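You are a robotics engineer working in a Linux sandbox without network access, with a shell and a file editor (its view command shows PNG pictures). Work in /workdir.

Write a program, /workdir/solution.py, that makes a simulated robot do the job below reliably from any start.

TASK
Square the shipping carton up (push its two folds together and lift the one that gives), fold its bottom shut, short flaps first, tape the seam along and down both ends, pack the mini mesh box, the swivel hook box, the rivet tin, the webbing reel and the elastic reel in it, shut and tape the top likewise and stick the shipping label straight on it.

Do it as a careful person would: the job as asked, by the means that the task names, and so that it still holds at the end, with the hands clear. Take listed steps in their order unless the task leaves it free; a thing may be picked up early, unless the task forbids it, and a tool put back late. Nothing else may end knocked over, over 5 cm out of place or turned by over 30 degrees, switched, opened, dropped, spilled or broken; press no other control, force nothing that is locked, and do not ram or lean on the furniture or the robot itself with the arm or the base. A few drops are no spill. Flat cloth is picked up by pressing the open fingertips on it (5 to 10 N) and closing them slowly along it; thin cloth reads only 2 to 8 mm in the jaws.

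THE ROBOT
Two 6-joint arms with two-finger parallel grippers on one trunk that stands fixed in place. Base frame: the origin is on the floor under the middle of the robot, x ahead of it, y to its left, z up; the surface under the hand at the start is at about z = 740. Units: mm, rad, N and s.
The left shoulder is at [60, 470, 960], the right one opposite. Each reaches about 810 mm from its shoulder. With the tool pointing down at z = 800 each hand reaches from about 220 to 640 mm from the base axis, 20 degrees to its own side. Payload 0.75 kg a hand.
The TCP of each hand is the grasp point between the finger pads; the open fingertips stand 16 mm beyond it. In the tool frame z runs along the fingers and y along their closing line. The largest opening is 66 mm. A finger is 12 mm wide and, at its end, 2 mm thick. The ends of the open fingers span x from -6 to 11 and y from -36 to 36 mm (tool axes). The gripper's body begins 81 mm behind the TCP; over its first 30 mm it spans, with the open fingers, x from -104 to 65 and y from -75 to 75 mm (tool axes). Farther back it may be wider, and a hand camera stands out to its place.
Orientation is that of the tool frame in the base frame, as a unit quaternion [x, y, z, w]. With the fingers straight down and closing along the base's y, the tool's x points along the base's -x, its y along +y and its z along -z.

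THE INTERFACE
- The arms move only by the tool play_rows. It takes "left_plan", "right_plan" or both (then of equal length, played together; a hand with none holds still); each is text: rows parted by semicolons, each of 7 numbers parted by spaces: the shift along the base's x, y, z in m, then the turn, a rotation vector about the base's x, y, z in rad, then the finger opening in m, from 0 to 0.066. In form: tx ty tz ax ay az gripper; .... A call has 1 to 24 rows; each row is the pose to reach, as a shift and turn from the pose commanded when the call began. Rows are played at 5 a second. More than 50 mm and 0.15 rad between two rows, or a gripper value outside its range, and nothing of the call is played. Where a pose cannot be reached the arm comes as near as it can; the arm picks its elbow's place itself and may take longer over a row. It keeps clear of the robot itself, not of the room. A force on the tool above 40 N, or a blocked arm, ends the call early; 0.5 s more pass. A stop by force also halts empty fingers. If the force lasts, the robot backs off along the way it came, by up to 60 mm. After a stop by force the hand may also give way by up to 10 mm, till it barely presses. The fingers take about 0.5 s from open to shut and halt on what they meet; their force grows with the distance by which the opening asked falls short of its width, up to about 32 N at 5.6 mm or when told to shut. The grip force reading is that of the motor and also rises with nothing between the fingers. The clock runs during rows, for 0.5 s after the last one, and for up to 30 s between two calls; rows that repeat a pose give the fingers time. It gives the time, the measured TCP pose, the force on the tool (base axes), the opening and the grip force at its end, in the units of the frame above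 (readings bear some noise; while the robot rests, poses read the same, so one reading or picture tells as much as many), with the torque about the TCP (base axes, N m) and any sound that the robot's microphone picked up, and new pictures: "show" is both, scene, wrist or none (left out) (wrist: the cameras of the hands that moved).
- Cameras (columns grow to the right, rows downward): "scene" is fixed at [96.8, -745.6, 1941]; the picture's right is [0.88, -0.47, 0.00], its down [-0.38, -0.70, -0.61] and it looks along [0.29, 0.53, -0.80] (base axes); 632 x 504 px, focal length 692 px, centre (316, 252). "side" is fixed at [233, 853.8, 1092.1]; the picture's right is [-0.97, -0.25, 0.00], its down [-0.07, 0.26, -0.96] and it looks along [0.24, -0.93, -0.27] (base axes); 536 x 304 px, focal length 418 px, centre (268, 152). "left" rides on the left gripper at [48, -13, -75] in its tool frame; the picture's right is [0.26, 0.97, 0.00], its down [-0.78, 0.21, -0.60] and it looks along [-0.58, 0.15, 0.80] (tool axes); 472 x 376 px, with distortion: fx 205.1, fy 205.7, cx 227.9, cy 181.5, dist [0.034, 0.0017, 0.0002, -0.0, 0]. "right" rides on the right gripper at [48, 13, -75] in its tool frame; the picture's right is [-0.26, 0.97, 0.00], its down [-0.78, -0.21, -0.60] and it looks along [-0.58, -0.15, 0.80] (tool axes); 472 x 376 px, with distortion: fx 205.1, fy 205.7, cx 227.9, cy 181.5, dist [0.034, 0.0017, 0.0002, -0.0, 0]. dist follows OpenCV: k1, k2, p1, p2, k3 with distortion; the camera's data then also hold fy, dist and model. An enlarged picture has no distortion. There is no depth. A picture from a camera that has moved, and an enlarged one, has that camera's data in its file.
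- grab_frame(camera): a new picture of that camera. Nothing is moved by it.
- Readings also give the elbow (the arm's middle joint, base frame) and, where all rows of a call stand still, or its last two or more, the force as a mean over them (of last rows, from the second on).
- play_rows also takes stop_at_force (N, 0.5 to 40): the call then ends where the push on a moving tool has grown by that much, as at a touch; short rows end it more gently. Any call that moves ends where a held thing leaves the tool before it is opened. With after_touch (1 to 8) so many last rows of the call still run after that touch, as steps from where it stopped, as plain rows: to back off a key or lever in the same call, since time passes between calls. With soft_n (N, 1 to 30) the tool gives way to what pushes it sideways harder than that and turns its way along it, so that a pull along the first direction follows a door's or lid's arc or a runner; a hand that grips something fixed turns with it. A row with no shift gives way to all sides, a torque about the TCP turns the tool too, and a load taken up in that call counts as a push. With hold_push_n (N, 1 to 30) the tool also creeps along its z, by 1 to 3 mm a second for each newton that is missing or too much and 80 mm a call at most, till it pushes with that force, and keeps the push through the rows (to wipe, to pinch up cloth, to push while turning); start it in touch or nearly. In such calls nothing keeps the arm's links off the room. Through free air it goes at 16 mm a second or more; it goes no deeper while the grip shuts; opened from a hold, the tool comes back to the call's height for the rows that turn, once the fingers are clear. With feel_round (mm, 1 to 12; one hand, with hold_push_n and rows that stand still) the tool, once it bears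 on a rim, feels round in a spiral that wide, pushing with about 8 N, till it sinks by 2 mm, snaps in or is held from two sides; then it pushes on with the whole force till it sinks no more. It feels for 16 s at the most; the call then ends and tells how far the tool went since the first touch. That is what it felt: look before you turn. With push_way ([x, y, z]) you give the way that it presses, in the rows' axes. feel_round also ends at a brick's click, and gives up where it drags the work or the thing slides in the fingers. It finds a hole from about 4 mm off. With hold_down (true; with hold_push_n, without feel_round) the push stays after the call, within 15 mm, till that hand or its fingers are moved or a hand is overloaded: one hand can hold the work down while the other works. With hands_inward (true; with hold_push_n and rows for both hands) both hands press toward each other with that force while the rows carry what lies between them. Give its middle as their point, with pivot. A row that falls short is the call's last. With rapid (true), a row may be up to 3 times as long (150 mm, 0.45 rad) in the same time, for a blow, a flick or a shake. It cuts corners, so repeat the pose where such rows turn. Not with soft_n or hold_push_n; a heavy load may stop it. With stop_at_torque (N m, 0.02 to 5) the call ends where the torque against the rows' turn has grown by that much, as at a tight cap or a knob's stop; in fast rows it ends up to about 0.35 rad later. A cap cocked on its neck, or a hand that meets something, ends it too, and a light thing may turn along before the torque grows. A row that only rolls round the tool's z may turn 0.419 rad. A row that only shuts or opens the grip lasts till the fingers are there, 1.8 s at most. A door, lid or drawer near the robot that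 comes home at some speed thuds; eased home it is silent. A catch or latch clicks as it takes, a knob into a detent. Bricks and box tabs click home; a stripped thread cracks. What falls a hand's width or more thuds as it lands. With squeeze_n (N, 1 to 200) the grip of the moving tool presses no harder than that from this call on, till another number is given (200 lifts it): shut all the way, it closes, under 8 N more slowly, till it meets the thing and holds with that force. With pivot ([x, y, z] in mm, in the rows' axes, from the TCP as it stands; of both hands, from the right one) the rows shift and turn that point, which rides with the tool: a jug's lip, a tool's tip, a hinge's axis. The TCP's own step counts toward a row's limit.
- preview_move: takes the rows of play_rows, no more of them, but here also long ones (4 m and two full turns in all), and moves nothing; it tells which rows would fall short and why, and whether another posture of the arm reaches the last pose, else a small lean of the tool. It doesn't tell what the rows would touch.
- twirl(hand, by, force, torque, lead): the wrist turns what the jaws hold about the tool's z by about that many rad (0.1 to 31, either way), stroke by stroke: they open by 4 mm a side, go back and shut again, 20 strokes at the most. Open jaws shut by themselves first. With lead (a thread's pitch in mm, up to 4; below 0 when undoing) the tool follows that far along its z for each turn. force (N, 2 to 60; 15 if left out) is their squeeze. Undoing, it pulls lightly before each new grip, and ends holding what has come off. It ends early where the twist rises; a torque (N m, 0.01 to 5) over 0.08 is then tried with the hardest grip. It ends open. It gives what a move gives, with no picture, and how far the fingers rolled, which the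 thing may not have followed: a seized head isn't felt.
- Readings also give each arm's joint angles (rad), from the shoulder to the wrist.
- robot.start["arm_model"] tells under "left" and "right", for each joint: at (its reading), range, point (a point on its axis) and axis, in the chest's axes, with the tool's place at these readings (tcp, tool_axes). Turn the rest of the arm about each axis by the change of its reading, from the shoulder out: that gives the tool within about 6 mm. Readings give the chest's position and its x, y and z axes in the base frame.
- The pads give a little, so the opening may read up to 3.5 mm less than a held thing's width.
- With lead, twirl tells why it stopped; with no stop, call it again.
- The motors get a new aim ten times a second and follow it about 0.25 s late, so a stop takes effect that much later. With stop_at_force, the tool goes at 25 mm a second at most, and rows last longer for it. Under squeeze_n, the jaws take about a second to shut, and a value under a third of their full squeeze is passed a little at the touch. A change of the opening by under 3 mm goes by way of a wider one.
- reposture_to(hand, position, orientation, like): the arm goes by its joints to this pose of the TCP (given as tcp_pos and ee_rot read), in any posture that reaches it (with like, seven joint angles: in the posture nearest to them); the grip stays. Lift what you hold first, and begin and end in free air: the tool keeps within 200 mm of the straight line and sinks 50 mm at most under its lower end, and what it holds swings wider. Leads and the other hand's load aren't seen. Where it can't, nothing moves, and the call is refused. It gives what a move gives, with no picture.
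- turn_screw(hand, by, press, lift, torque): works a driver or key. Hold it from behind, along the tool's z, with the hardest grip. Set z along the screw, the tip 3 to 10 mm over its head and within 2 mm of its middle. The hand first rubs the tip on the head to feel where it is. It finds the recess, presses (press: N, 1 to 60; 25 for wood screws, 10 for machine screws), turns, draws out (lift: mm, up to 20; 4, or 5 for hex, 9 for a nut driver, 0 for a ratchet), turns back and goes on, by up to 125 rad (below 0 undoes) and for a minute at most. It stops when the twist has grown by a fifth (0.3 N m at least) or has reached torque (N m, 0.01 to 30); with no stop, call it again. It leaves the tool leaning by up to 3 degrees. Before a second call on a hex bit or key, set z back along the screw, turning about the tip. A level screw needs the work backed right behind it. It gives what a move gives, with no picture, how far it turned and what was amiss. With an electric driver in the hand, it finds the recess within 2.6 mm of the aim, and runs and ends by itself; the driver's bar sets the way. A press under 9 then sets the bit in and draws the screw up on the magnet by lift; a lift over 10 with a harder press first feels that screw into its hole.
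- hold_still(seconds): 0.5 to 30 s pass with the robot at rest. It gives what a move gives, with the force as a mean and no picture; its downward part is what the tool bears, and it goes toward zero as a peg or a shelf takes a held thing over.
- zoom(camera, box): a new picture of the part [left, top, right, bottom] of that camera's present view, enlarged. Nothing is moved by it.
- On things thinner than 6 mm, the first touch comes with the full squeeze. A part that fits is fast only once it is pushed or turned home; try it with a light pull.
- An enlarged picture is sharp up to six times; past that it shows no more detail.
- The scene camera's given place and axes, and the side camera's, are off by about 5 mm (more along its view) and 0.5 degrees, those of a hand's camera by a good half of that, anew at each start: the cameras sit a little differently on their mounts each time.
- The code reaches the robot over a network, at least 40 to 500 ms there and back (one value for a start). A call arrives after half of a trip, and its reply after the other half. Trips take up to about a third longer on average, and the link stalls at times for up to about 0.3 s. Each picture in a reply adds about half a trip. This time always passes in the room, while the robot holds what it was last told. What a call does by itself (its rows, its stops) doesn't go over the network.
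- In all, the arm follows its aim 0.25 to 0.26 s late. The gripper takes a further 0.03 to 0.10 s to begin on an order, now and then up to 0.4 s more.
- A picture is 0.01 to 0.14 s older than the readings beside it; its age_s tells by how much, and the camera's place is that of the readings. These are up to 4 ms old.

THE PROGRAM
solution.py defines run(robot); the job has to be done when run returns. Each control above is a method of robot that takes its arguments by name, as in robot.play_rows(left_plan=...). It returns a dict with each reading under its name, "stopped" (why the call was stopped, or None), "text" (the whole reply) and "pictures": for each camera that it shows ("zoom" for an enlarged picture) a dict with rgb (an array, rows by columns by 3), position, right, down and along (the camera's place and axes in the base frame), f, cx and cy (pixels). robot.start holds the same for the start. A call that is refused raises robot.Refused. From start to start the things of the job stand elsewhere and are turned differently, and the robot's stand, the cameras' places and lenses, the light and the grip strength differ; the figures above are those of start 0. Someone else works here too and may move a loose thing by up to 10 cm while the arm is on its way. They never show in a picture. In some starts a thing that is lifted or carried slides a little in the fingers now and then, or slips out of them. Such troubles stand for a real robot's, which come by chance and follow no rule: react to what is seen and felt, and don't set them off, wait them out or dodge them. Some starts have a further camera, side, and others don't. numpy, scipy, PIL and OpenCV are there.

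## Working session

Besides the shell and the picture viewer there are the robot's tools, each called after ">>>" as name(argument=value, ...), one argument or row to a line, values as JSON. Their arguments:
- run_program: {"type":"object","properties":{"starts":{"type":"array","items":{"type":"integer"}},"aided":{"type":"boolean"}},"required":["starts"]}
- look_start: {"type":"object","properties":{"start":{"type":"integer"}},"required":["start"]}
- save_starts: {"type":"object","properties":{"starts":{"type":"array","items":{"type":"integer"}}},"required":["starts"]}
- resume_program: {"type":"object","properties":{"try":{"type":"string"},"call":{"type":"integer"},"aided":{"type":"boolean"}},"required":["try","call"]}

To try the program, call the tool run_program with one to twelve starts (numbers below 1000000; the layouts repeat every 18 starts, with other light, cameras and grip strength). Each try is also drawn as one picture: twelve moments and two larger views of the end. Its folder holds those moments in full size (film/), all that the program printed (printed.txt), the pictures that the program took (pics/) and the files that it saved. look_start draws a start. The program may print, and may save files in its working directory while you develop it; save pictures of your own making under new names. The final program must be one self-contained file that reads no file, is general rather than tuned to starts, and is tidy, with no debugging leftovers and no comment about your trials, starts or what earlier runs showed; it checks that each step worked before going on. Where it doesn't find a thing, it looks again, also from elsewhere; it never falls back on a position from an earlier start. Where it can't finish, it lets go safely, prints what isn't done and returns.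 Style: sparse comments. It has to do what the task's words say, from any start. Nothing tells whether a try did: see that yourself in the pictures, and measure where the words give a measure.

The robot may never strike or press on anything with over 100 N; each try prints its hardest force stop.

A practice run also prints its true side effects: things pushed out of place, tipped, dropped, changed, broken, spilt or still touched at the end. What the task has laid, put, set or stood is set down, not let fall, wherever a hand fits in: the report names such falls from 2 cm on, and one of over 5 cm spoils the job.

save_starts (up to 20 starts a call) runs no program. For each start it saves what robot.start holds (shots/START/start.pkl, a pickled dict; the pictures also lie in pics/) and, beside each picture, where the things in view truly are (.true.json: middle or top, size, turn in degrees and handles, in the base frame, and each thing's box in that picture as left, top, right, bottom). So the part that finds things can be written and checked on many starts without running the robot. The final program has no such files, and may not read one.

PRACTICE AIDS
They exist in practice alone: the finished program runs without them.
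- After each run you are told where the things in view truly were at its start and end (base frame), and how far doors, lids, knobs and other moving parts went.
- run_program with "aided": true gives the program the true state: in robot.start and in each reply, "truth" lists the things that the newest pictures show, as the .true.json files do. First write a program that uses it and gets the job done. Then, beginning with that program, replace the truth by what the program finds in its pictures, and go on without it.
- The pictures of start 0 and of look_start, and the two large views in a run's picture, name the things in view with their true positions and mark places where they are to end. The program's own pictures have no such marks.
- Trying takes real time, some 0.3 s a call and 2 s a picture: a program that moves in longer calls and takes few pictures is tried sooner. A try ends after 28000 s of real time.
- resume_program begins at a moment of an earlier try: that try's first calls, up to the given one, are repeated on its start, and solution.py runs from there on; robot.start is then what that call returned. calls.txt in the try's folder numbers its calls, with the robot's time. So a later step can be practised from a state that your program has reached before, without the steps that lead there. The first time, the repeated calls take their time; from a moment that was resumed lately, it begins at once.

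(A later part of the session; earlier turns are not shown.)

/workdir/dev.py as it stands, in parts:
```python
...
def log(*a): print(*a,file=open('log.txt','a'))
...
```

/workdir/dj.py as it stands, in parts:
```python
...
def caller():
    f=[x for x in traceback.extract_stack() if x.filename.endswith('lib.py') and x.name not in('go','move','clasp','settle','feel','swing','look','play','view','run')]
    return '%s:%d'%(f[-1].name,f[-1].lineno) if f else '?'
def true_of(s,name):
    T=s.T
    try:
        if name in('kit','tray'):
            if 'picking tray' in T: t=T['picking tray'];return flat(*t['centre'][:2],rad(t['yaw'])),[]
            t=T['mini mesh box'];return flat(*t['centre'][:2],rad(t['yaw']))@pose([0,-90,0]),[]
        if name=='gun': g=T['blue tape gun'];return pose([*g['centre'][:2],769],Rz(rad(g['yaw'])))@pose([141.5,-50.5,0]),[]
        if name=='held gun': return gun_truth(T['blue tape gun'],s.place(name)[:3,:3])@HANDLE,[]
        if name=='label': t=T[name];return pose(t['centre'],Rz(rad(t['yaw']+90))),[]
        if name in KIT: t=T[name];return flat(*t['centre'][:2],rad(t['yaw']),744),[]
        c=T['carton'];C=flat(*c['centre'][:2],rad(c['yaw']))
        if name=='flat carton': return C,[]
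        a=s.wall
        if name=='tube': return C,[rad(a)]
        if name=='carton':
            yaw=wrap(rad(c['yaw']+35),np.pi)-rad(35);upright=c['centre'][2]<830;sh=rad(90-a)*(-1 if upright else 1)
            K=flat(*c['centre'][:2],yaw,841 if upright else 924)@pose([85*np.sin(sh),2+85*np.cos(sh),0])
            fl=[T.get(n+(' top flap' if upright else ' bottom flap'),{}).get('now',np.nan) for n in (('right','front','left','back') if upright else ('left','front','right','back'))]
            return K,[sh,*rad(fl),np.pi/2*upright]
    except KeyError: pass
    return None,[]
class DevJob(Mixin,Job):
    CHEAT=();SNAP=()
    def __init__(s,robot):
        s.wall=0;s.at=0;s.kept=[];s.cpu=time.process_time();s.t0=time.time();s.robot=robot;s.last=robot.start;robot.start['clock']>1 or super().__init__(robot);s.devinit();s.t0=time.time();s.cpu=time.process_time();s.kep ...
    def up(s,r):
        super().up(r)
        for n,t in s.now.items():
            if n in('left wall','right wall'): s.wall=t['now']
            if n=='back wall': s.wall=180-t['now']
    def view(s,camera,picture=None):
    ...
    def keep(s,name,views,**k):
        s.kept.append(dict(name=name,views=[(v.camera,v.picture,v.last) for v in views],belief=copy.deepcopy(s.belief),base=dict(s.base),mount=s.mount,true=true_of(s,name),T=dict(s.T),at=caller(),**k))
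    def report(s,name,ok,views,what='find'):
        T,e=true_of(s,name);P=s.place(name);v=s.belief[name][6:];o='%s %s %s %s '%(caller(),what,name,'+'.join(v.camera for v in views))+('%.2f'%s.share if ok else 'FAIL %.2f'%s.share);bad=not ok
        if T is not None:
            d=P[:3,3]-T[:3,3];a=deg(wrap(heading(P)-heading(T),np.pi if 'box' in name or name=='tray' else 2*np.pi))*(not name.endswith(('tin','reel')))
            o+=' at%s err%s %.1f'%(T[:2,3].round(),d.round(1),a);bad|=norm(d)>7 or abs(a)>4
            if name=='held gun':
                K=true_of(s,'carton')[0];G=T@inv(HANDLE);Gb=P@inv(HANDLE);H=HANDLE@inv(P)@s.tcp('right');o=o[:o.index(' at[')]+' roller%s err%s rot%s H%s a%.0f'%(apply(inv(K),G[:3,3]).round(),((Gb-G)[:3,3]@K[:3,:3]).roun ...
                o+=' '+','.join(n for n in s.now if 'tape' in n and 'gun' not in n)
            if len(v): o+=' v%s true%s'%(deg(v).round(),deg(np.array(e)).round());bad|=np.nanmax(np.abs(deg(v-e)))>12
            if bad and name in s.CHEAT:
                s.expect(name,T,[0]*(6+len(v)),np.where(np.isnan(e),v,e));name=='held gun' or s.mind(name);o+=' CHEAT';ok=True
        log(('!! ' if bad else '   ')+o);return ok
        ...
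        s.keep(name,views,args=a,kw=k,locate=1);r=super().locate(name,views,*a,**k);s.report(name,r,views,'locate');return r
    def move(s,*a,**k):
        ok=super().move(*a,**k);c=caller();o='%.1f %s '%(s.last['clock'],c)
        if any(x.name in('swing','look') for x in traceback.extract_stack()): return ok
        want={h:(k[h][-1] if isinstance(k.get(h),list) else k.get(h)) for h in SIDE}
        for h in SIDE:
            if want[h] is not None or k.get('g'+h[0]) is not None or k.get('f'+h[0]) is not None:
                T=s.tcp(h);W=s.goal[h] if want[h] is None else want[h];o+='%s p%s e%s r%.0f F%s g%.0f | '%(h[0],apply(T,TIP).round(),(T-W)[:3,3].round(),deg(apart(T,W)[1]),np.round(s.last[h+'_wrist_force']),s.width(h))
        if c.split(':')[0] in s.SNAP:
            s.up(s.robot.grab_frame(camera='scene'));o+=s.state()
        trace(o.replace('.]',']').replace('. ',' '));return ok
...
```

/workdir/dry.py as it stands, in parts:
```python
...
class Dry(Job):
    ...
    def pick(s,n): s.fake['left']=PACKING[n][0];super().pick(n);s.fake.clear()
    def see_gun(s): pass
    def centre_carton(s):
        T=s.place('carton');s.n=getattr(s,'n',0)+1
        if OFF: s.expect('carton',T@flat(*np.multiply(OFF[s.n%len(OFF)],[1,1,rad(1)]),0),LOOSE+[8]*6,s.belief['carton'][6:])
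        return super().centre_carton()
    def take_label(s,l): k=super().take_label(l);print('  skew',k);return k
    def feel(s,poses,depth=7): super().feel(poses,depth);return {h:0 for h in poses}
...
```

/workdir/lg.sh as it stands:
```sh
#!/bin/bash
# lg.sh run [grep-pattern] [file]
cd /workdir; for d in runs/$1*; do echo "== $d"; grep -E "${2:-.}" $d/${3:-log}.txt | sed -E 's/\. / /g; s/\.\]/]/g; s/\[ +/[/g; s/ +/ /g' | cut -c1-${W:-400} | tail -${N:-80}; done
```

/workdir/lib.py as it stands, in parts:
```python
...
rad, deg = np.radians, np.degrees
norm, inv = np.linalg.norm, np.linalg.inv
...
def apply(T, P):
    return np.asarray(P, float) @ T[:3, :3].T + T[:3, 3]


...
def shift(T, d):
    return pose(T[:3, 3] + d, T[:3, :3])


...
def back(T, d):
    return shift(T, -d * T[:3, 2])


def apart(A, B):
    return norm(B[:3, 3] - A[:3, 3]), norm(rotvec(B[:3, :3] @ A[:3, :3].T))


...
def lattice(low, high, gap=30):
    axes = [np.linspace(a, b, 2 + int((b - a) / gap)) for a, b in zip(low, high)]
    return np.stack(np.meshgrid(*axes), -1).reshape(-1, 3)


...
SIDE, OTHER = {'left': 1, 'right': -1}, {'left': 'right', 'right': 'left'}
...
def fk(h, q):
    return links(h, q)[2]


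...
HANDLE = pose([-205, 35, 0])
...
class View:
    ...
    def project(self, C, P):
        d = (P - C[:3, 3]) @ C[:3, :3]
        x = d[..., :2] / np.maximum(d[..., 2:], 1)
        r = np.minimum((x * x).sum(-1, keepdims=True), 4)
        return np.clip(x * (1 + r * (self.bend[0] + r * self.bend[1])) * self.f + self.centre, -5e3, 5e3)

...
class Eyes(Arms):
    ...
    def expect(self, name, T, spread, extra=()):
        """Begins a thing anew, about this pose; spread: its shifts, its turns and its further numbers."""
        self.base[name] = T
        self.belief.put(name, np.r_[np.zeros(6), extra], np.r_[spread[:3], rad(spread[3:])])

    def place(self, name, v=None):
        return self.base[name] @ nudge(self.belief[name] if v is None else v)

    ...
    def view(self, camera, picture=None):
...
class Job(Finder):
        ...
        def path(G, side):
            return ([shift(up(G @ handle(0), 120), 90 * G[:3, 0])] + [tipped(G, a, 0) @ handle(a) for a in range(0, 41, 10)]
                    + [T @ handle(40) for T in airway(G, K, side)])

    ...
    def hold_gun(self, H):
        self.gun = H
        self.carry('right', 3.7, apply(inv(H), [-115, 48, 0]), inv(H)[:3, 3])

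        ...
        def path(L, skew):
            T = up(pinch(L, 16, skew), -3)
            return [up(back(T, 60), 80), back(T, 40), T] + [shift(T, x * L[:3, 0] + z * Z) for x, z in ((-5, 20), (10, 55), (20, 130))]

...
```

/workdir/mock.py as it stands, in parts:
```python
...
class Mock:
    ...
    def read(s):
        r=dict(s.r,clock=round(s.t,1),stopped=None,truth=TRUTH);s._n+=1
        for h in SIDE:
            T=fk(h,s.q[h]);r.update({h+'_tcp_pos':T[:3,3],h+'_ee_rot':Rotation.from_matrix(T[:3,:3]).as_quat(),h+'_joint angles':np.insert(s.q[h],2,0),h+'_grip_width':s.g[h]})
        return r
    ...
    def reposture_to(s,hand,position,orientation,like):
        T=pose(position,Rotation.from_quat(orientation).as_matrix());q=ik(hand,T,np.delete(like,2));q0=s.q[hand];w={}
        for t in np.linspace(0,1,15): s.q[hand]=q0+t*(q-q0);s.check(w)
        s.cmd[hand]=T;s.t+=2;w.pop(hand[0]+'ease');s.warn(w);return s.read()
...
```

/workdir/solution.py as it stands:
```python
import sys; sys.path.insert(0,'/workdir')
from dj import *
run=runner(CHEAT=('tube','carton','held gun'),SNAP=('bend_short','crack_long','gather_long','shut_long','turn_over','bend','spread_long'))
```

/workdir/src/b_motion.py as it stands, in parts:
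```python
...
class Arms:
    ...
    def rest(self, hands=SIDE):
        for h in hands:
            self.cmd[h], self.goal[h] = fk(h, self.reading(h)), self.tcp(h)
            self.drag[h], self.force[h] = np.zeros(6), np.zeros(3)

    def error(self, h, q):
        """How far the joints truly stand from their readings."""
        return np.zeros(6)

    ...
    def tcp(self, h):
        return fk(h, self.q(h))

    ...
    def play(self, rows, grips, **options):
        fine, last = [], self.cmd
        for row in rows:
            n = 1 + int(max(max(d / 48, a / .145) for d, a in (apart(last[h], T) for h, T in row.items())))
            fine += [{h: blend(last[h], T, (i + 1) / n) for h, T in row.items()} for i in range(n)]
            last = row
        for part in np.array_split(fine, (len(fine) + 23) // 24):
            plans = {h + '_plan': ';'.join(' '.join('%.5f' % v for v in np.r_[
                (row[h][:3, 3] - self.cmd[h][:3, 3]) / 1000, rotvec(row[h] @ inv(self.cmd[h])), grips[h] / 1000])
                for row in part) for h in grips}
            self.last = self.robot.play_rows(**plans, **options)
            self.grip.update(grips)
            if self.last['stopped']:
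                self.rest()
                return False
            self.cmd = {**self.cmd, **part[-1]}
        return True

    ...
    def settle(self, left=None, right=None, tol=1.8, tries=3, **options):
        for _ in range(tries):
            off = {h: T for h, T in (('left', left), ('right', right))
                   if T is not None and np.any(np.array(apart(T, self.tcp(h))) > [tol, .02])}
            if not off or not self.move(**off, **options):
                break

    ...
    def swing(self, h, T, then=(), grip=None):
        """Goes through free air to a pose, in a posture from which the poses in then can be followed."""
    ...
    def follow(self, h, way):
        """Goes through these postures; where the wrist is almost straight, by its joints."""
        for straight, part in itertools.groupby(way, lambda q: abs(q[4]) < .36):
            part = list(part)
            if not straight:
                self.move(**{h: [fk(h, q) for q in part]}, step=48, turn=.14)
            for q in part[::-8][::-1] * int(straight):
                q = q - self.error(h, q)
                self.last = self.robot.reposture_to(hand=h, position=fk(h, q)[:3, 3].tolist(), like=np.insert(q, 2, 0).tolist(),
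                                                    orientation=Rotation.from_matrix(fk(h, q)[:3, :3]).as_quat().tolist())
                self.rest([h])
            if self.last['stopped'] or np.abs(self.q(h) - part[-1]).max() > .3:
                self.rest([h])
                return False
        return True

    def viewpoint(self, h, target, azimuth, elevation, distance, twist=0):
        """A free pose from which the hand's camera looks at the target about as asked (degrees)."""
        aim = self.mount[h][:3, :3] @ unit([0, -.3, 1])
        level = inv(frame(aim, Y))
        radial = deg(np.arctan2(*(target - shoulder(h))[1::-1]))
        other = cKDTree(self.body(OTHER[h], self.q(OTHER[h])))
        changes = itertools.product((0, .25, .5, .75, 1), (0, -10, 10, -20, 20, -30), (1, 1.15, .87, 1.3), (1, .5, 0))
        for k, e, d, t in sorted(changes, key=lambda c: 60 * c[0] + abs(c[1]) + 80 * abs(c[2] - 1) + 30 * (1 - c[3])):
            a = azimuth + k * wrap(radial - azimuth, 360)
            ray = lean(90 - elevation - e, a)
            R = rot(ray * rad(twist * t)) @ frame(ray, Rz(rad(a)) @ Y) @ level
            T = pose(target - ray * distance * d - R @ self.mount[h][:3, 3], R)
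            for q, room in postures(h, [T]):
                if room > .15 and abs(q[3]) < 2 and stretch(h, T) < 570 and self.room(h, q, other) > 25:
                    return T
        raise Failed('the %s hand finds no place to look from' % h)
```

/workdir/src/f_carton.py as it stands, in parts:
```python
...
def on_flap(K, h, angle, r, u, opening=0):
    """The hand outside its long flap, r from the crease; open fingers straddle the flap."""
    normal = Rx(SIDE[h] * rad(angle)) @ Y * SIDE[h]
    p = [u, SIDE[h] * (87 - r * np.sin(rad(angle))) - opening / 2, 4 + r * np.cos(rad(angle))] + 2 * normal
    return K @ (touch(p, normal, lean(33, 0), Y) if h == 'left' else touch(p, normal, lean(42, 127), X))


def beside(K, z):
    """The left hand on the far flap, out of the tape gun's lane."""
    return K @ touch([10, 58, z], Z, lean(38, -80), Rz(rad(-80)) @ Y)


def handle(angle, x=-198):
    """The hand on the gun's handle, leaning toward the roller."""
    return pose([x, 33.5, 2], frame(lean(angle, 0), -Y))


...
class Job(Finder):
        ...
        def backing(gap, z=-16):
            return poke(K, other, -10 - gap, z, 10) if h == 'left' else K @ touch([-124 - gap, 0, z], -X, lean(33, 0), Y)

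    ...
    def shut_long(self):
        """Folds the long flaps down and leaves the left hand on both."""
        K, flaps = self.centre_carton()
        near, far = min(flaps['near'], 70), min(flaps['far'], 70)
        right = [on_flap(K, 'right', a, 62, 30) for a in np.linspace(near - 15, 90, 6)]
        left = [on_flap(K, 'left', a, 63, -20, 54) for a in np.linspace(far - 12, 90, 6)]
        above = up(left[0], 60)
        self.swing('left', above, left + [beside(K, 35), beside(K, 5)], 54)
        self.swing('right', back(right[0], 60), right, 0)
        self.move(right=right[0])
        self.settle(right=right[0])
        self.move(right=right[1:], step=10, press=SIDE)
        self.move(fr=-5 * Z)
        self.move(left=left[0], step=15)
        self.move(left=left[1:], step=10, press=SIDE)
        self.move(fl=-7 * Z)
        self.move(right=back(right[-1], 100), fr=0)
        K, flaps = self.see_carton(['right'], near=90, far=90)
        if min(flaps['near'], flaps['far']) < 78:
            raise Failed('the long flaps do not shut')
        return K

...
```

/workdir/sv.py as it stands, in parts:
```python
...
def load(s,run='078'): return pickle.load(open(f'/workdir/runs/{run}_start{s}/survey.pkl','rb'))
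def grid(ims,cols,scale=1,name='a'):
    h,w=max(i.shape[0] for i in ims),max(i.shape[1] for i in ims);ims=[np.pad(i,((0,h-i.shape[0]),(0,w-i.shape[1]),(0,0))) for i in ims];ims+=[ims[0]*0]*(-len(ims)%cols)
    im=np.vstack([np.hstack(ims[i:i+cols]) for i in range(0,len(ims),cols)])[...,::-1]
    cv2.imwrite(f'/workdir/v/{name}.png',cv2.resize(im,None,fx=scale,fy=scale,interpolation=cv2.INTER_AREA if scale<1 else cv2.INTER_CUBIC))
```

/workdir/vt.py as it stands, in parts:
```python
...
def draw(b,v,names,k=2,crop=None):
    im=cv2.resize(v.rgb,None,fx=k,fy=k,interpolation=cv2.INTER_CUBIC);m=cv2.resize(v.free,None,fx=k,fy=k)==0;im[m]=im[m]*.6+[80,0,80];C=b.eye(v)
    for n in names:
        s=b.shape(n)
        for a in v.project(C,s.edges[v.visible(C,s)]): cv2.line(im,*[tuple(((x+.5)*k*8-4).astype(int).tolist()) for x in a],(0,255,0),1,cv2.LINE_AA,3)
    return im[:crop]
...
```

```bash
cd /workdir && tail -3 runs/084_start0/log.txt | cut -c1-500; tail -3 runs/084_start0/calls.txt | cut -c1-200; cat runs/084_start0/printed.txt | tail; N=34 W=250 ./lg.sh 084_start16 "crack_long|shut_long" trace;  N=12 W=250 ./lg.sh 084_start13 "shut_long" trace
```

```text
   see_carton:1270 find carton left+right 0.97 at[363.  11.] err[-2. -3.  0.] 0.1 v[-4. -1.  2. -2. -2. -0.] true[-4.  0.  0. -0.  0.  0.]
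MARK 4 t 271.8 real 262 cpu 14 C[314 -61 876] y-38 t90 W=94 
141 271.8 s hold_still
142 272.8 s play_rows
143 277.7 s play_rows
== runs/084_start16
400.9 crack_long:1329 l p[397 92 962] e[-1 2 -2] r0 F[1 -2 3] g54 | r p[282 -61 996] e[-1 -0 -2] r0 F[0 2 2] g0 | C[310 -49 876] y-37 t90 W=88 LBF=89 RBF=86 
402.3 crack_long:1330 l p[396 91 963] e[-2 0 -1] r0 F[-4 5 -1] g54 | r p[285 -62 997] e[1 -1 -1] r0 F[-3 -4 -2] g0 | C[310 -49 876] y-37 t90 W=88 LBF=89 RBF=86 
403.8 crack_long:1330 l p[398 90 965] e[1 -0 1] r0 F[-5 5 -2] g54 | r p[284 -60 997] e[0 0 -1] r0 F[-1 -3 -3] g0 | C[310 -49 876] y-37 t90 W=88 LBF=89 RBF=86 
405.7 crack_long:1331 l p[390 81 962] e[1 1 -1] r0 F[-4 6 -2] g54 | r p[293 -46 999] e[-1 1 1] r0 F[-3 -4 -2] g0 | C[310 -49 876] y-37 t90 W=88 LBF=89 RBF=86 
407.7 crack_long:1332 l p[385 75 963] e[-4 -4 -1] r0 F[0 11 -2] g55 | r p[305 -26 995] e[-4 -0 -1] r1 F[-7 -8 -0] g0 | BBF=6 C[310 -49 876] y-37 t90 W=88 FBF=16 LBF=89 RBF=86 
410.4 crack_long:1333 l p[389 78 964] e[-0 -2 -0] r0 F[-1 5 -2] g55 | r p[329 6 974] e[-2 2 4] r1 F[-6 -6 5] g0 | BBF=5 BTF=2 C[313 -45 876] y-38 t90 W=88 FBF=48 LBF=89 RBF=86 
414.4 crack_long:1334 l p[391 80 964] e[2 -0 0] r0 F[-1 2 -0] g54 | r p[292 -49 918] e[-2 -3 2] r0 F[-3 -4 0] g0 | BBF=2 C[312 -46 876] y-38 t90 W=88 FBF=22 LBF=89 RBF=86 
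416.6 crack_long:1336 l p[389 80 991] e[0 0 -1] r0 F[-4 6 -3] g54 | C[312 -46 876] y-38 t90 W=88 FBF=22 LBF=89 RBF=86 
418.6 crack_long:1337 l p[376 59 992] e[-1 -3 2] r1 F[-0 11 -0] g55 | BBF=14 C[308 -55 876] y-38 t89 W=88 FBF=22 LBF=89 RBF=86 
420.9 crack_long:1338 l p[366 41 980] e[6 1 6] r1 F[0 7 5] g55 | BBF=37 C[309 -57 876] y-39 t90 W=89 FBF=22 FTF=2 LBF=89 RBF=87 
423.2 crack_long:1339 l p[383 71 993] e[-0 -0 1] r0 F[4 -8 -0] g54 | BBF=16 C[310 -57 876] y-39 t90 W=89 FBF=22 FTF=2 LBF=89 RBF=86 
425.4 crack_long:1340 l p[377 60 1053] e[1 -2 1] r0 F[1 1 -3] g54 | r p[275 -70 1000] e[-1 -0 1] r1 F[0 0 -3] g0 | BBF=16 C[310 -56 876] y-39 t90 W=89 FBF=22 FTF=2 LBF=89 RBF=86 
466.1 shut_long:1370 r p[337 -77 988] e[-1 -1 -2] r1 F[1 1 1] g0 | BBF=16 C[310 -56 876] y-39 t90 W=89 FBF=22 FTF=2 LBF=89 RBF=86 
467.5 shut_long:1371 r p[338 -76 988] e[-0 -0 -2] r0 F[-3 -4 -1] g0 | BBF=16 C[310 -56 876] y-39 t90 W=89 FBF=22 FTF=2 LBF=89 RBF=86 
470.8 shut_long:1372 r p[376 -30 933] e[-0 -1 -0] r0 F[1 0 3] g0 | BBF=16 C[348 -10 876] y-33 t90 W=88 FBF=23 FTF=-2 LBF=89 RBF=86 
472.5 shut_long:1373 r p[374 -32 923] e[-2 -3 -10] r1 F[-1 -1 4] g0 | BBF=16 C[349 -9 876] y-33 t90 W=88 FBF=22 LBF=89 RBF=86 
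474.6 shut_long:1374 l p[389 70 991] e[-1 1 0] r0 F[1 -2 3] g54 | BBF=16 C[349 -9 876] y-33 t90 W=88 FBF=22 LBF=89 RBF=86 
477.8 shut_long:1375 l p[354 20 941] e[3 0 8] r3 F[1 -1 11] g53 | BBF=14 C[348 -10 874] y-17 t80 W=88 FBF=6 FTF=2 LBF=88 RBF=86 
479.6 shut_long:1376 l p[354 20 939] e[3 1 6] r5 F[3 -2 17] g54 | BBF=12 C[349 -10 873] y-16 t79 W=88 FBF=10 FTF=2 LBF=88 RBF=86 
481.5 shut_long:1377 r p[376 -96 1008] e[3 -0 0] r0 F[4 4 -0] g0 | BBF=6 C[346 -20 871] y-15 t79 W=88 FBF=16 FTF=11 LBF=88 RBF=86 
== runs/084_start13
375.8 shut_long:1370 r p[331 -76 988] e[-3 -2 -2] r0 F[2 0 3] g0 | BBF=16 C[307 -53 876] y-40 t90 W=90 FBF=23 LBF=89 RBF=86 
376.6 shut_long:1371 r p[334 -73 989] e[0 0 -1] r0 F[-5 -4 -1] g0 | BBF=16 C[307 -53 876] y-40 t90 W=90 FBF=23 LBF=89 RBF=86 
379.3 shut_long:1372 r p[375 -25 941] e[2 3 8] r1 F[2 1 9] g0 | BBF=16 C[315 -44 876] y-37 t90 W=88 FBF=80 RBF=89 
380.3 shut_long:1373 r p[373 -27 933] e[1 1 -1] r1 F[3 2 8] g0 | BBF=16 C[313 -47 876] y-37 t90 W=88 FTF=3 
381.7 shut_long:1374 l p[388 72 992] e[-1 3 1] r0 F[-1 0 3] g54 | BBF=16 C[313 -47 876] y-37 t90 W=88 FTF=3 
384.4 shut_long:1375 l p[359 25 938] e[11 5 5] r1 F[3 1 7] g54 | BBF=85 C[313 -48 876] y-37 t90 W=88 FTF=3 
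385.6 shut_long:1376 l p[359 26 932] e[10 6 -1] r1 F[6 -3 11] g54 | C[312 -48 876] y-37 t90 W=88 FTF=3 
386.8 shut_long:1377 r p[372 -95 1012] e[3 1 4] r1 F[6 4 0] g0 | C[310 -50 876] y-37 t90 W=88 FTF=5 
```

```bash
cd /workdir && cat vt.py sv.py | cut -c1-260; ls runs/082_start3 runs/084_start13
```

```text
"""offline vision helpers"""
from dev import *
from sv import *
class Fake:
    def __init__(s,start): s.start=start
S0=pickle.load(open('/workdir/shots/13/start.pkl','rb'))
M0={h:inv(pose(S0[h+'_tcp_pos'],Rotation.from_quat(S0[h+'_ee_rot']).as_matrix()))@camera_pose(S0['pictures'][h]) for h in SIDE}
def start_of(D):
    if 'left_joint angles' not in D[0]['last']:
        last={h+'_grip_width':66 for h in SIDE}
        for k,o in enumerate(D):
            if k in(4,9): last['left_joint angles']=D[3 if k==4 else 0]['last']['left_joint angles']
            for h in SIDE:
                if h in o['pics']: last[h+'_joint angles']=np.insert(ik(h,camera_pose(o['pics'][h])@inv(M0[h])),2,0)
            o['last']=dict(last)
    return dict(D[0]['last'],pictures=D[0]['pics'])
def at(b,o,*cams):
    b.last=o['last'];return [b.view(c,o['pics'][c]) for c in (cams or o['pics'])]
def draw(b,v,names,k=2,crop=None):
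    im=cv2.resize(v.rgb,None,fx=k,fy=k,interpolation=cv2.INTER_CUBIC);m=cv2.resize(v.free,None,fx=k,fy=k)==0;im[m]=im[m]*.6+[80,0,80];C=b.eye(v)
    for n in names:
        s=b.shape(n)
        for a in v.project(C,s.edges[v.visible(C,s)]): cv2.line(im,*[tuple(((x+.5)*k*8-4).astype(int).tolist()) for x in a],(0,255,0),1,cv2.LINE_AA,3)
    return im[:crop]
def ortho(b,v,T,x0,x1,y0,y1,z,k=3,g=20):
    Xs,Ys=np.meshgrid(np.arange(x0,x1,1/k),np.arange(y1,y0,-1/k));uv=v.project(b.eye(v),apply(T,np.dstack([Xs,Ys,0*Xs+z])))
    im=cv2.remap(v.rgb,uv.astype(np.float32),None,cv2.INTER_CUBIC)
    for x in range(-600,600,g):
        for y in range(-600,600,g): cv2.circle(im,(int((x-x0)*k),int((y1-y)*k)),3 if x%100==0 and y%100==0 else 1,(0,255,0),-1)
    return im
def truth(o,n):
    T=o['truth']
    if n=='gun': g=T['blue tape gun'];return pose([*g['centre'][:2],769],Rz(rad(g['yaw'])))@pose([141.5,-50.5,0])
    if n=='label': t=T[n];return pose(t['centre'],Rz(rad(t['yaw']+90)))
    if n=='carton': t=T[n];return flat(*t['centre'][:2],rad(t['yaw']))
    t=T[n];return flat(*t['centre'][:2],rad(t['yaw']),744)
def calibrated(s):
    D=load(s);b=Eyes(Fake(start_of(D)));ok=[b.sight_fingers(h,D[0]['pics'][h]) for h in SIDE]
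    v,=at(b,D[0],'left');b.expect('kit',flat(530,350,0),[0]*6);T=b.place('kit',b.search('kit',[v],230,180))
    b.expect('tray',T,[30,30,0,0,0,10])
    for n,p in KIT.items(): b.expect(n,T@pose([*p,4]),[30,30,0,0,0,10*('box' in n)])
    for k in (0,1,2,3): ok.append(b.locate_kit(at(b,D[k],'left')[0],45 if k else 5,8))
    v,=at(b,D[0],'right')
    for n,T,span,turn in (('gun',flat(550,-420,0,769),200,60),('label',flat(660,-370,0,815),160,60)):
        b.expect(n,T,[0]*6);b.expect(n,b.place(n,b.search(n,[v],span,turn)),[30,30,0,0,0,10]);ok.append(b.attempt([n],[v]))
    for k,n in ((4,'gun'),(5,'gun'),(6,'label'),(7,'gun')): ok.append(b.locate(n,at(b,D[k]),40,8))
    return D,b,ok
import pickle,cv2,numpy as np,glob
def load(s,run='078'): return pickle.load(open(f'/workdir/runs/{run}_start{s}/survey.pkl','rb'))
def grid(ims,cols,scale=1,name='a'):
    h,w=max(i.shape[0] for i in ims),max(i.shape[1] for i in ims);ims=[np.pad(i,((0,h-i.shape[0]),(0,w-i.shape[1]),(0,0))) for i in ims];ims+=[ims[0]*0]*(-len(ims)%cols)
    im=np.vstack([np.hstack(ims[i:i+cols]) for i in range(0,len(ims),cols)])[...,::-1]
    cv2.imwrite(f'/workdir/v/{name}.png',cv2.resize(im,None,fx=scale,fy=scale,interpolation=cv2.INTER_AREA if scale<1 else cv2.INTER_CUBIC))
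runs/082_start3:
calls.txt
film
film.png
log.txt
pics
printed.txt
solution.py
trace.txt

runs/084_start13:
calls.txt
film
film.png
log.txt
mark_1.pkl
mark_2.pkl
mark_3.pkl
mark_4.pkl
mark_5.pkl
mark_6.pkl
pics
printed.txt
solution.py
trace.txt
views_1.pkl
views_2.pkl
views_3.pkl
views_4.pkl
views_5.pkl
views_6.pkl
views_x.pkl
```

```bash
cd /workdir && cat runs/082_start3/solution.py | head -40; cat > rv.py <<'E'
"""replay of saved finds: ks=kept('084_start13','x'); b,views=again(ks[i])"""
from vt import *
import copy
def kept(run,*tags): return [k for t in tags or [f.split('views_')[1][:-4] for f in sorted(glob.glob(f'/workdir/runs/{run}/views_*.pkl'),key=os.path.getmtime)] for k in pickle.load(open(f'/workdir/runs/{run}/views_{t}.pkl','rb'))]
def again(k,cls=None):
    b=object.__new__(cls or Job);b.belief=copy.deepcopy(k['belief']);b.base=dict(k['base']);b.mount=k['mount'];b.obstacles={};vs=[]
    for c,p,l in k['views']: b.last=l;vs.append(b.view(c,p))
    return b,vs
def at_truth(b,k):
    T,e=k['true'];b.expect(k['name'],T,[0]*(6+len(e)),np.nan_to_num(e))
E
python3 - <<'E'
from rv import *
ks=[k for k in kept('084_start13','x') if k['name']=='held gun'];print(len(ks));ims=[]
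for i in (0,2,4,7):
    b,vs=again(ks[i]);at_truth(b,ks[i]);ims.append(draw(b,vs[0],['held gun'],2)[:560,150:800])
grid(ims,2,1)
E
```

```text
import sys
sys.path.insert(0,'/workdir')
from dj import *
@guard
def run(robot):
    s=DevJob(robot);rng=np.random.default_rng(int(abs(robot.start['left_tcp_pos'][0])*10))
    for method in ('rows','reposture','rapid'):
      for k in range(3):
        for h in SIDE:
            arm=np.array([.3,-.1,1.9])+rng.uniform(-.2,.2,3);r=rng.uniform(-1.5,1.5)
            a,b=np.r_[arm,0,.35,r],np.r_[arm,0,-.35,r]
            way=joined([s.q(h),np.r_[arm,rng.uniform(-1,1),1.0*np.sign(s.q(h)[4]),r],a if s.q(h)[4]>0 else b]) if method!='rows' else joined([s.q(h),np.r_[arm,rng.uniform(-1,1),-.9*np.sign(s.q(h)[4]),r]])
            t=s.last['clock'];s.move(**{h:[fk(h,q) for q in way[1:]]},step=48,turn=.14);goal=way[-1];n=len(way)
            if method!='rows':
                t=s.last['clock'];goal=way[-1]*[1,1,1,1,-1,1];T=fk(h,goal)
                try:
                    if method=='reposture': s.last=robot.reposture_to(hand=h,position=list(T[:3,3]),orientation=list(Rotation.from_matrix(T[:3,:3]).as_quat()),like=list(np.insert(goal,2,0)))
                    else:
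                        C=s.cmd[h];rows=[blend(C,T,x) if x!=.5 else fk(h,(goal+way[-1])/2) for x in (.5,1)]
                        s.last=robot.play_rows(**{h+'_plan':';'.join(' '.join('%.5f'%v for v in np.r_[(R[:3,3]-C[:3,3])/1000,rotvec(R@inv(C)),.066]) for R in rows)},rapid=True)
                except robot.Refused as e: log('refused',e)
                s.rest()
            err=np.abs(s.reading(h)-goal).max()
            log(method,h,n,'dt %.1f'%(s.last['clock']-t),'err %.2f'%err,s.last['stopped'],*([s.reading(h).round(2).tolist(),goal.round(2).tolist(),s.last['text'][:260].replace('\n',' ')] if err>.2 else []))
10
```

View /workdir/v/a.png

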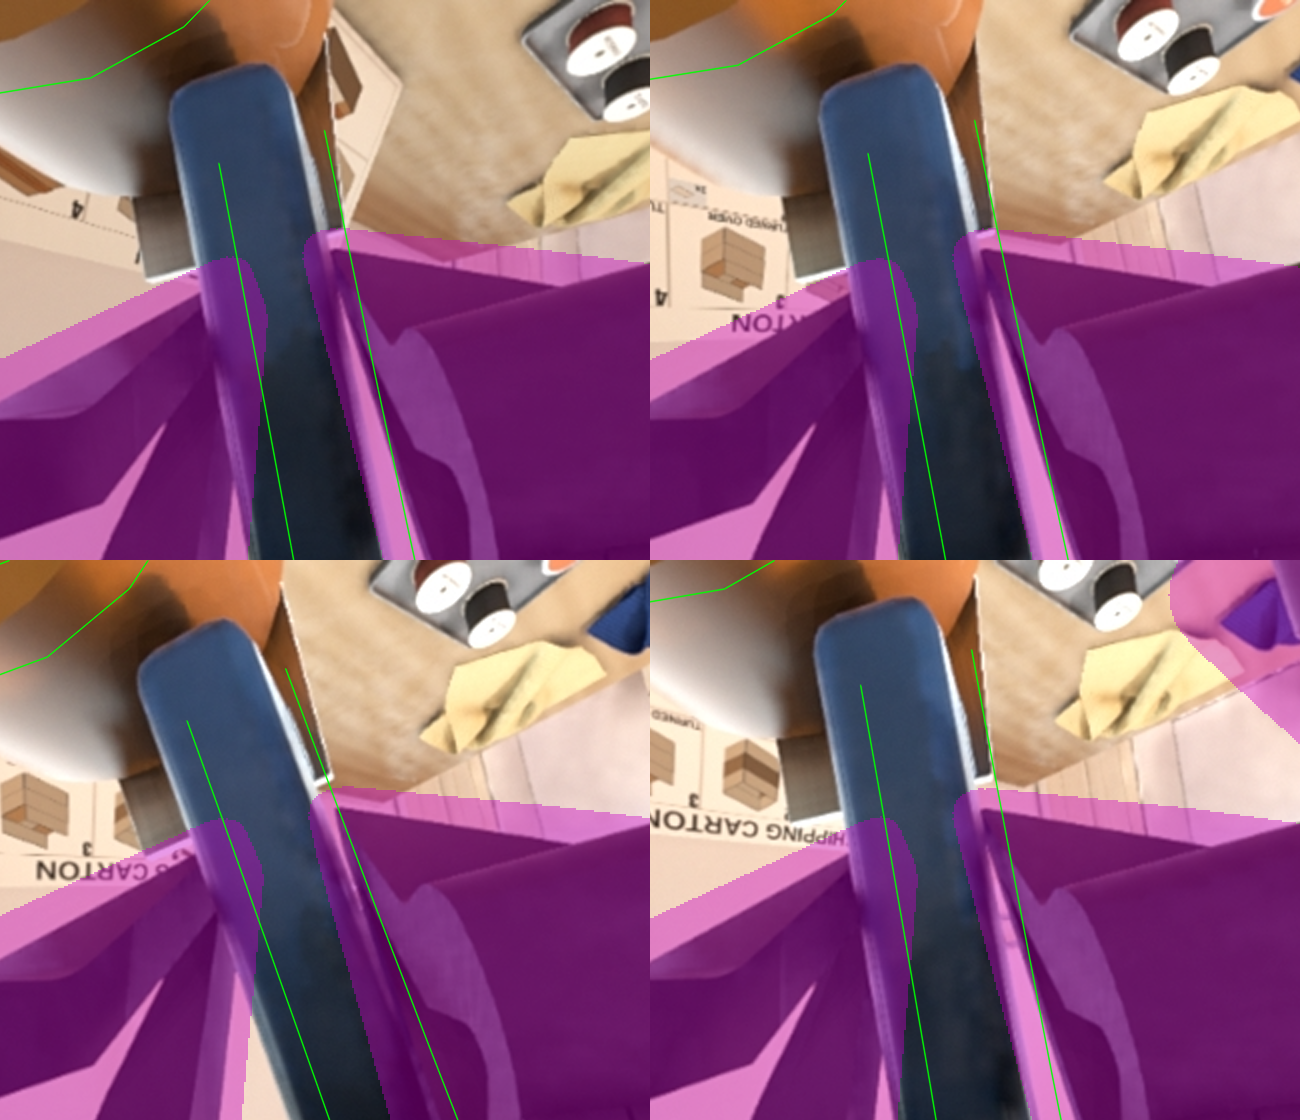

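```bash
cd /workdir && python3 - <<'E'
from rv import *
ims=[]
for run in ('084_start13','084_start16'):
    ks=[k for k in kept(run) if k['name']=='gun']
    for k in ks[1:5:1]:
        b,vs=again(k);v=vs[0];T=k['true'][0];P=v.project(b.eye(v),apply(T,lattice([-300,-15,-29],[15,115,29],400)));lo,hi=np.maximum(P.min(0)-5,0).astype(int),(P.max(0)+5).astype(int)
        im=v.rgb[lo[1]:hi[1],lo[0]:hi[0]];s=520/max(im.shape);ims.append(cv2.resize(im,None,fx=s,fy=s,interpolation=cv2.INTER_CUBIC))
grid(ims[:6],3,1)
E
ls runs/084_start13/film runs/084_start13/pics | tail -5
```

```text
314_right.png
322_right.json
322_right.png
324_right.json
324_right.png
```

View /workdir/v/a.png

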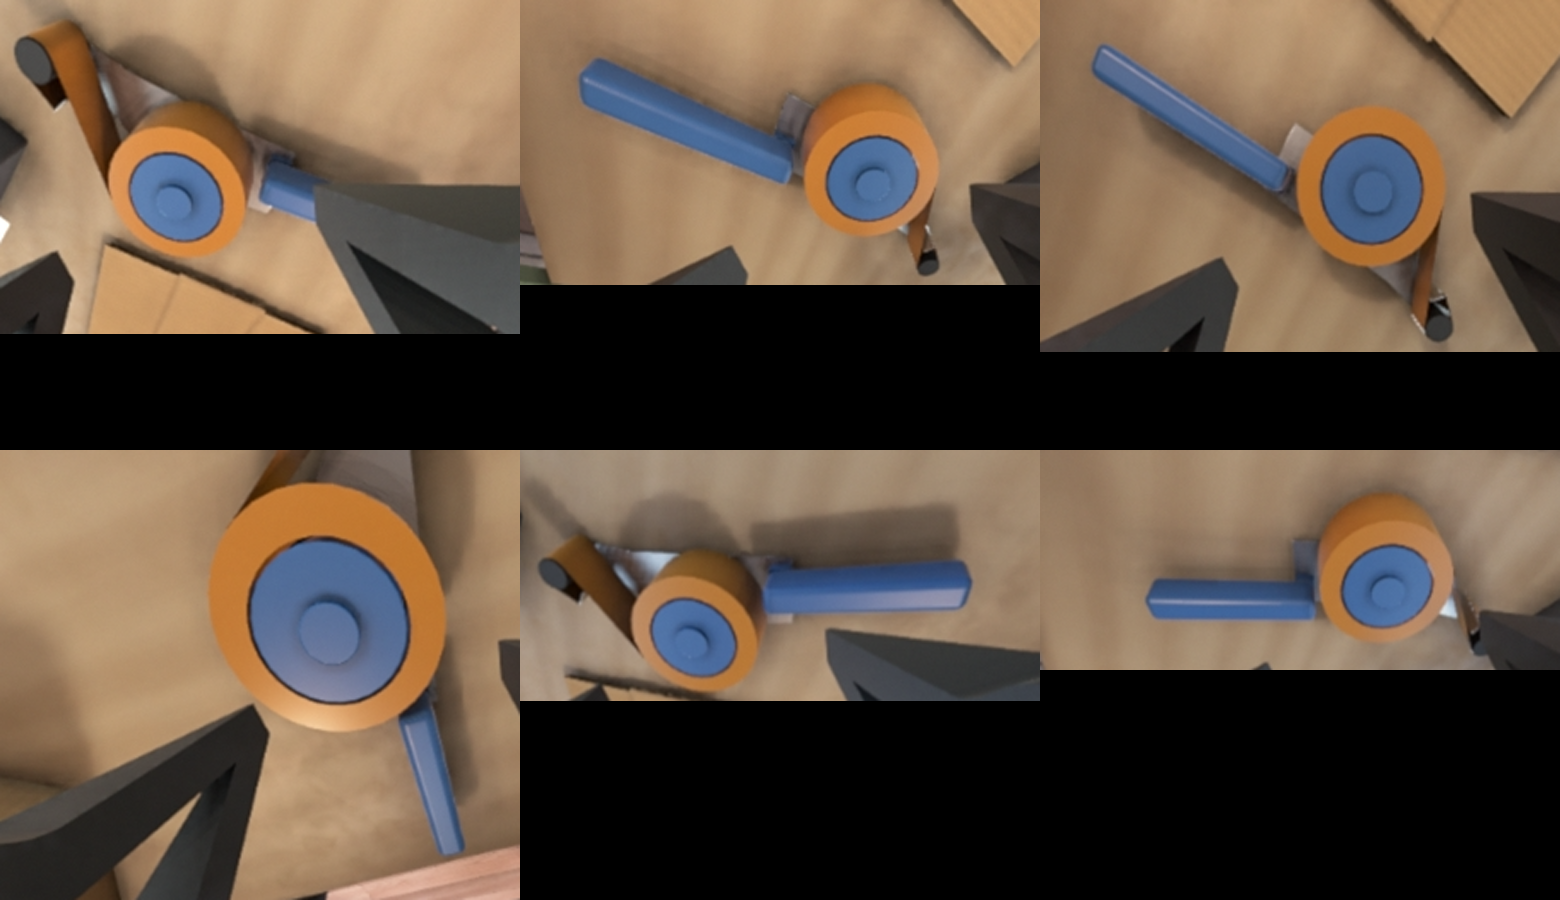

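```bash
cd /workdir && python3 - <<'E'
s=open('src/b_motion.py').read()
s=s.replace('''        fine, last = [], self.cmd
        for row in rows:
            n = 1 + int(max(max(d / 48, a / .145) for d, a in (apart(last[h], T) for h, T in row.items())))''','''        fine, last, pace = [], self.cmd, 3 if options.get('rapid') else 1
        for row in rows:
            n = 1 + int(max(max(d / 48, a / .145) for d, a in (apart(last[h], T) for h, T in row.items())) / pace)''')
a=s.index("            for q in part[::-8]");b=s.index("            if self.last['stopped'] or np.abs(self.q(h) - part[-1])")
s=s[:a]+'''            elif not all(self.reposture(h, q) for q in part[::-8][::-1]):
                self.move(**{h: [fk(h, q) for q in part[::-3][::-1]]}, step=140, turn=.42, rapid=True)
'''+s[b:]
s=s.replace('''    def viewpoint(''','''    def reposture(self, h, q):
        q = q - self.error(h, q)
        try:
            self.last = self.robot.reposture_to(hand=h, position=fk(h, q)[:3, 3].tolist(), like=np.insert(q, 2, 0).tolist(),
                                                orientation=Rotation.from_matrix(fk(h, q)[:3, :3]).as_quat().tolist())
        except self.robot.Refused:
            return False
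        self.rest([h])
        return True

    def viewpoint(''')
open('src/b_motion.py','w').write(s)
s=open('src/f_carton.py').read()
a=s.index("        above = up(left[0], 60)");b=s.index("        self.move(left=left[1:], step=10, press=SIDE)")
s=s[:a]+'''        backing = [on_flap(K, 'left', 0, r, -20, 66) for r in (115, 14)] if far < 40 else [up(left[0], 60)] * 2
        ready = dict(left=shift(backing[1], 7 * K[:3, 1]), right=right[0])
        self.swing('left', backing[0], backing + left + [beside(K, 35), beside(K, 5)], 66)
        self.swing('right', back(right[0], 60), right, 0)
        self.move(left=shift(backing[0], 7 * K[:3, 1]))
        self.move(**ready, step=25)
        self.settle(**ready)
        self.move(left=backing[1], press=SIDE)
        self.move(right=right[1:], step=10, press=SIDE)
        self.move(fr=-5 * Z)
        self.move(left=[ready['left'], shift(left[0], 5 * K[:3, 1])], gl=54, step=15)
'''+s[b:]
open('src/f_carton.py','w').write(s)
s=open('dj.py').read()
s=s.replace("s.place(name)[:3,:3])@HANDLE","(s.tcp('right')@inv(handle(38)))[:3,:3])@HANDLE")
s=s.replace("    def move(s,*a,**k):","""    def see_gun(s):
        if not s.GUNTRUTH: return super().see_gun()
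        s.expect('held gun',s.tcp('right')@inv(s.gun)@HANDLE,[0]*6);vs=[s.view(c) for c in ('scene','left','right')]
        s.keep('held gun',vs,H=s.gun);T=true_of(s,'held gun')[0];H=HANDLE@inv(T)@s.tcp('right');K=true_of(s,'carton')[0]
        log('   %s gun roller'%caller(),apply(inv(K),(T@inv(HANDLE))[:3,3]).round(),'H',H[:3,3].round(),'a%.0f pry%.0f'%(deg(np.arctan2(H[0,2],-H[2,2])),deg(H[1,2])),[n for n in s.T if 'tape' in n and 'gun' not in n]);s.hold_gun(H)
    def move(s,*a,**k):""")
s=s.replace("CHEAT=();SNAP=()","CHEAT=();SNAP=();GUNTRUTH=False")
s=s.replace("'play','view','run')]","'play','view','run','roll','see_gun')]")
s=s.replace("bad|=norm(d)>7 or","bad|=norm(d)>(7 if s.at else 18) or")
open('dj.py','w').write(s)
E
python3 dry.py 13 | cut -c1-200; sed -i "s/'held gun'),/),GUNTRUTH=True,/; s/'bend_short'/'crack_short','fold_short','carry_carton'/" solution.py; cat solution.py
```

```text
  skew 0
  stretch {('r', 'crack_short', 1313): 576, ('r', 'crack_short', 1318): 579, ('r', 'swing', 439): 575, ('r', 'fold_short', 1293): 575, ('r', 'fold_short', 1296): 577, ('r', 'look', 915): 577, ('r', 's
13 t 1098 calls 461 tray [0. 0.]
import sys; sys.path.insert(0,'/workdir')
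from dj import *
run=runner(CHEAT=('tube','carton',),GUNTRUTH=True,SNAP=('crack_short','fold_short','carry_carton','crack_long','gather_long','shut_long','turn_over','bend','spread_long'))
```

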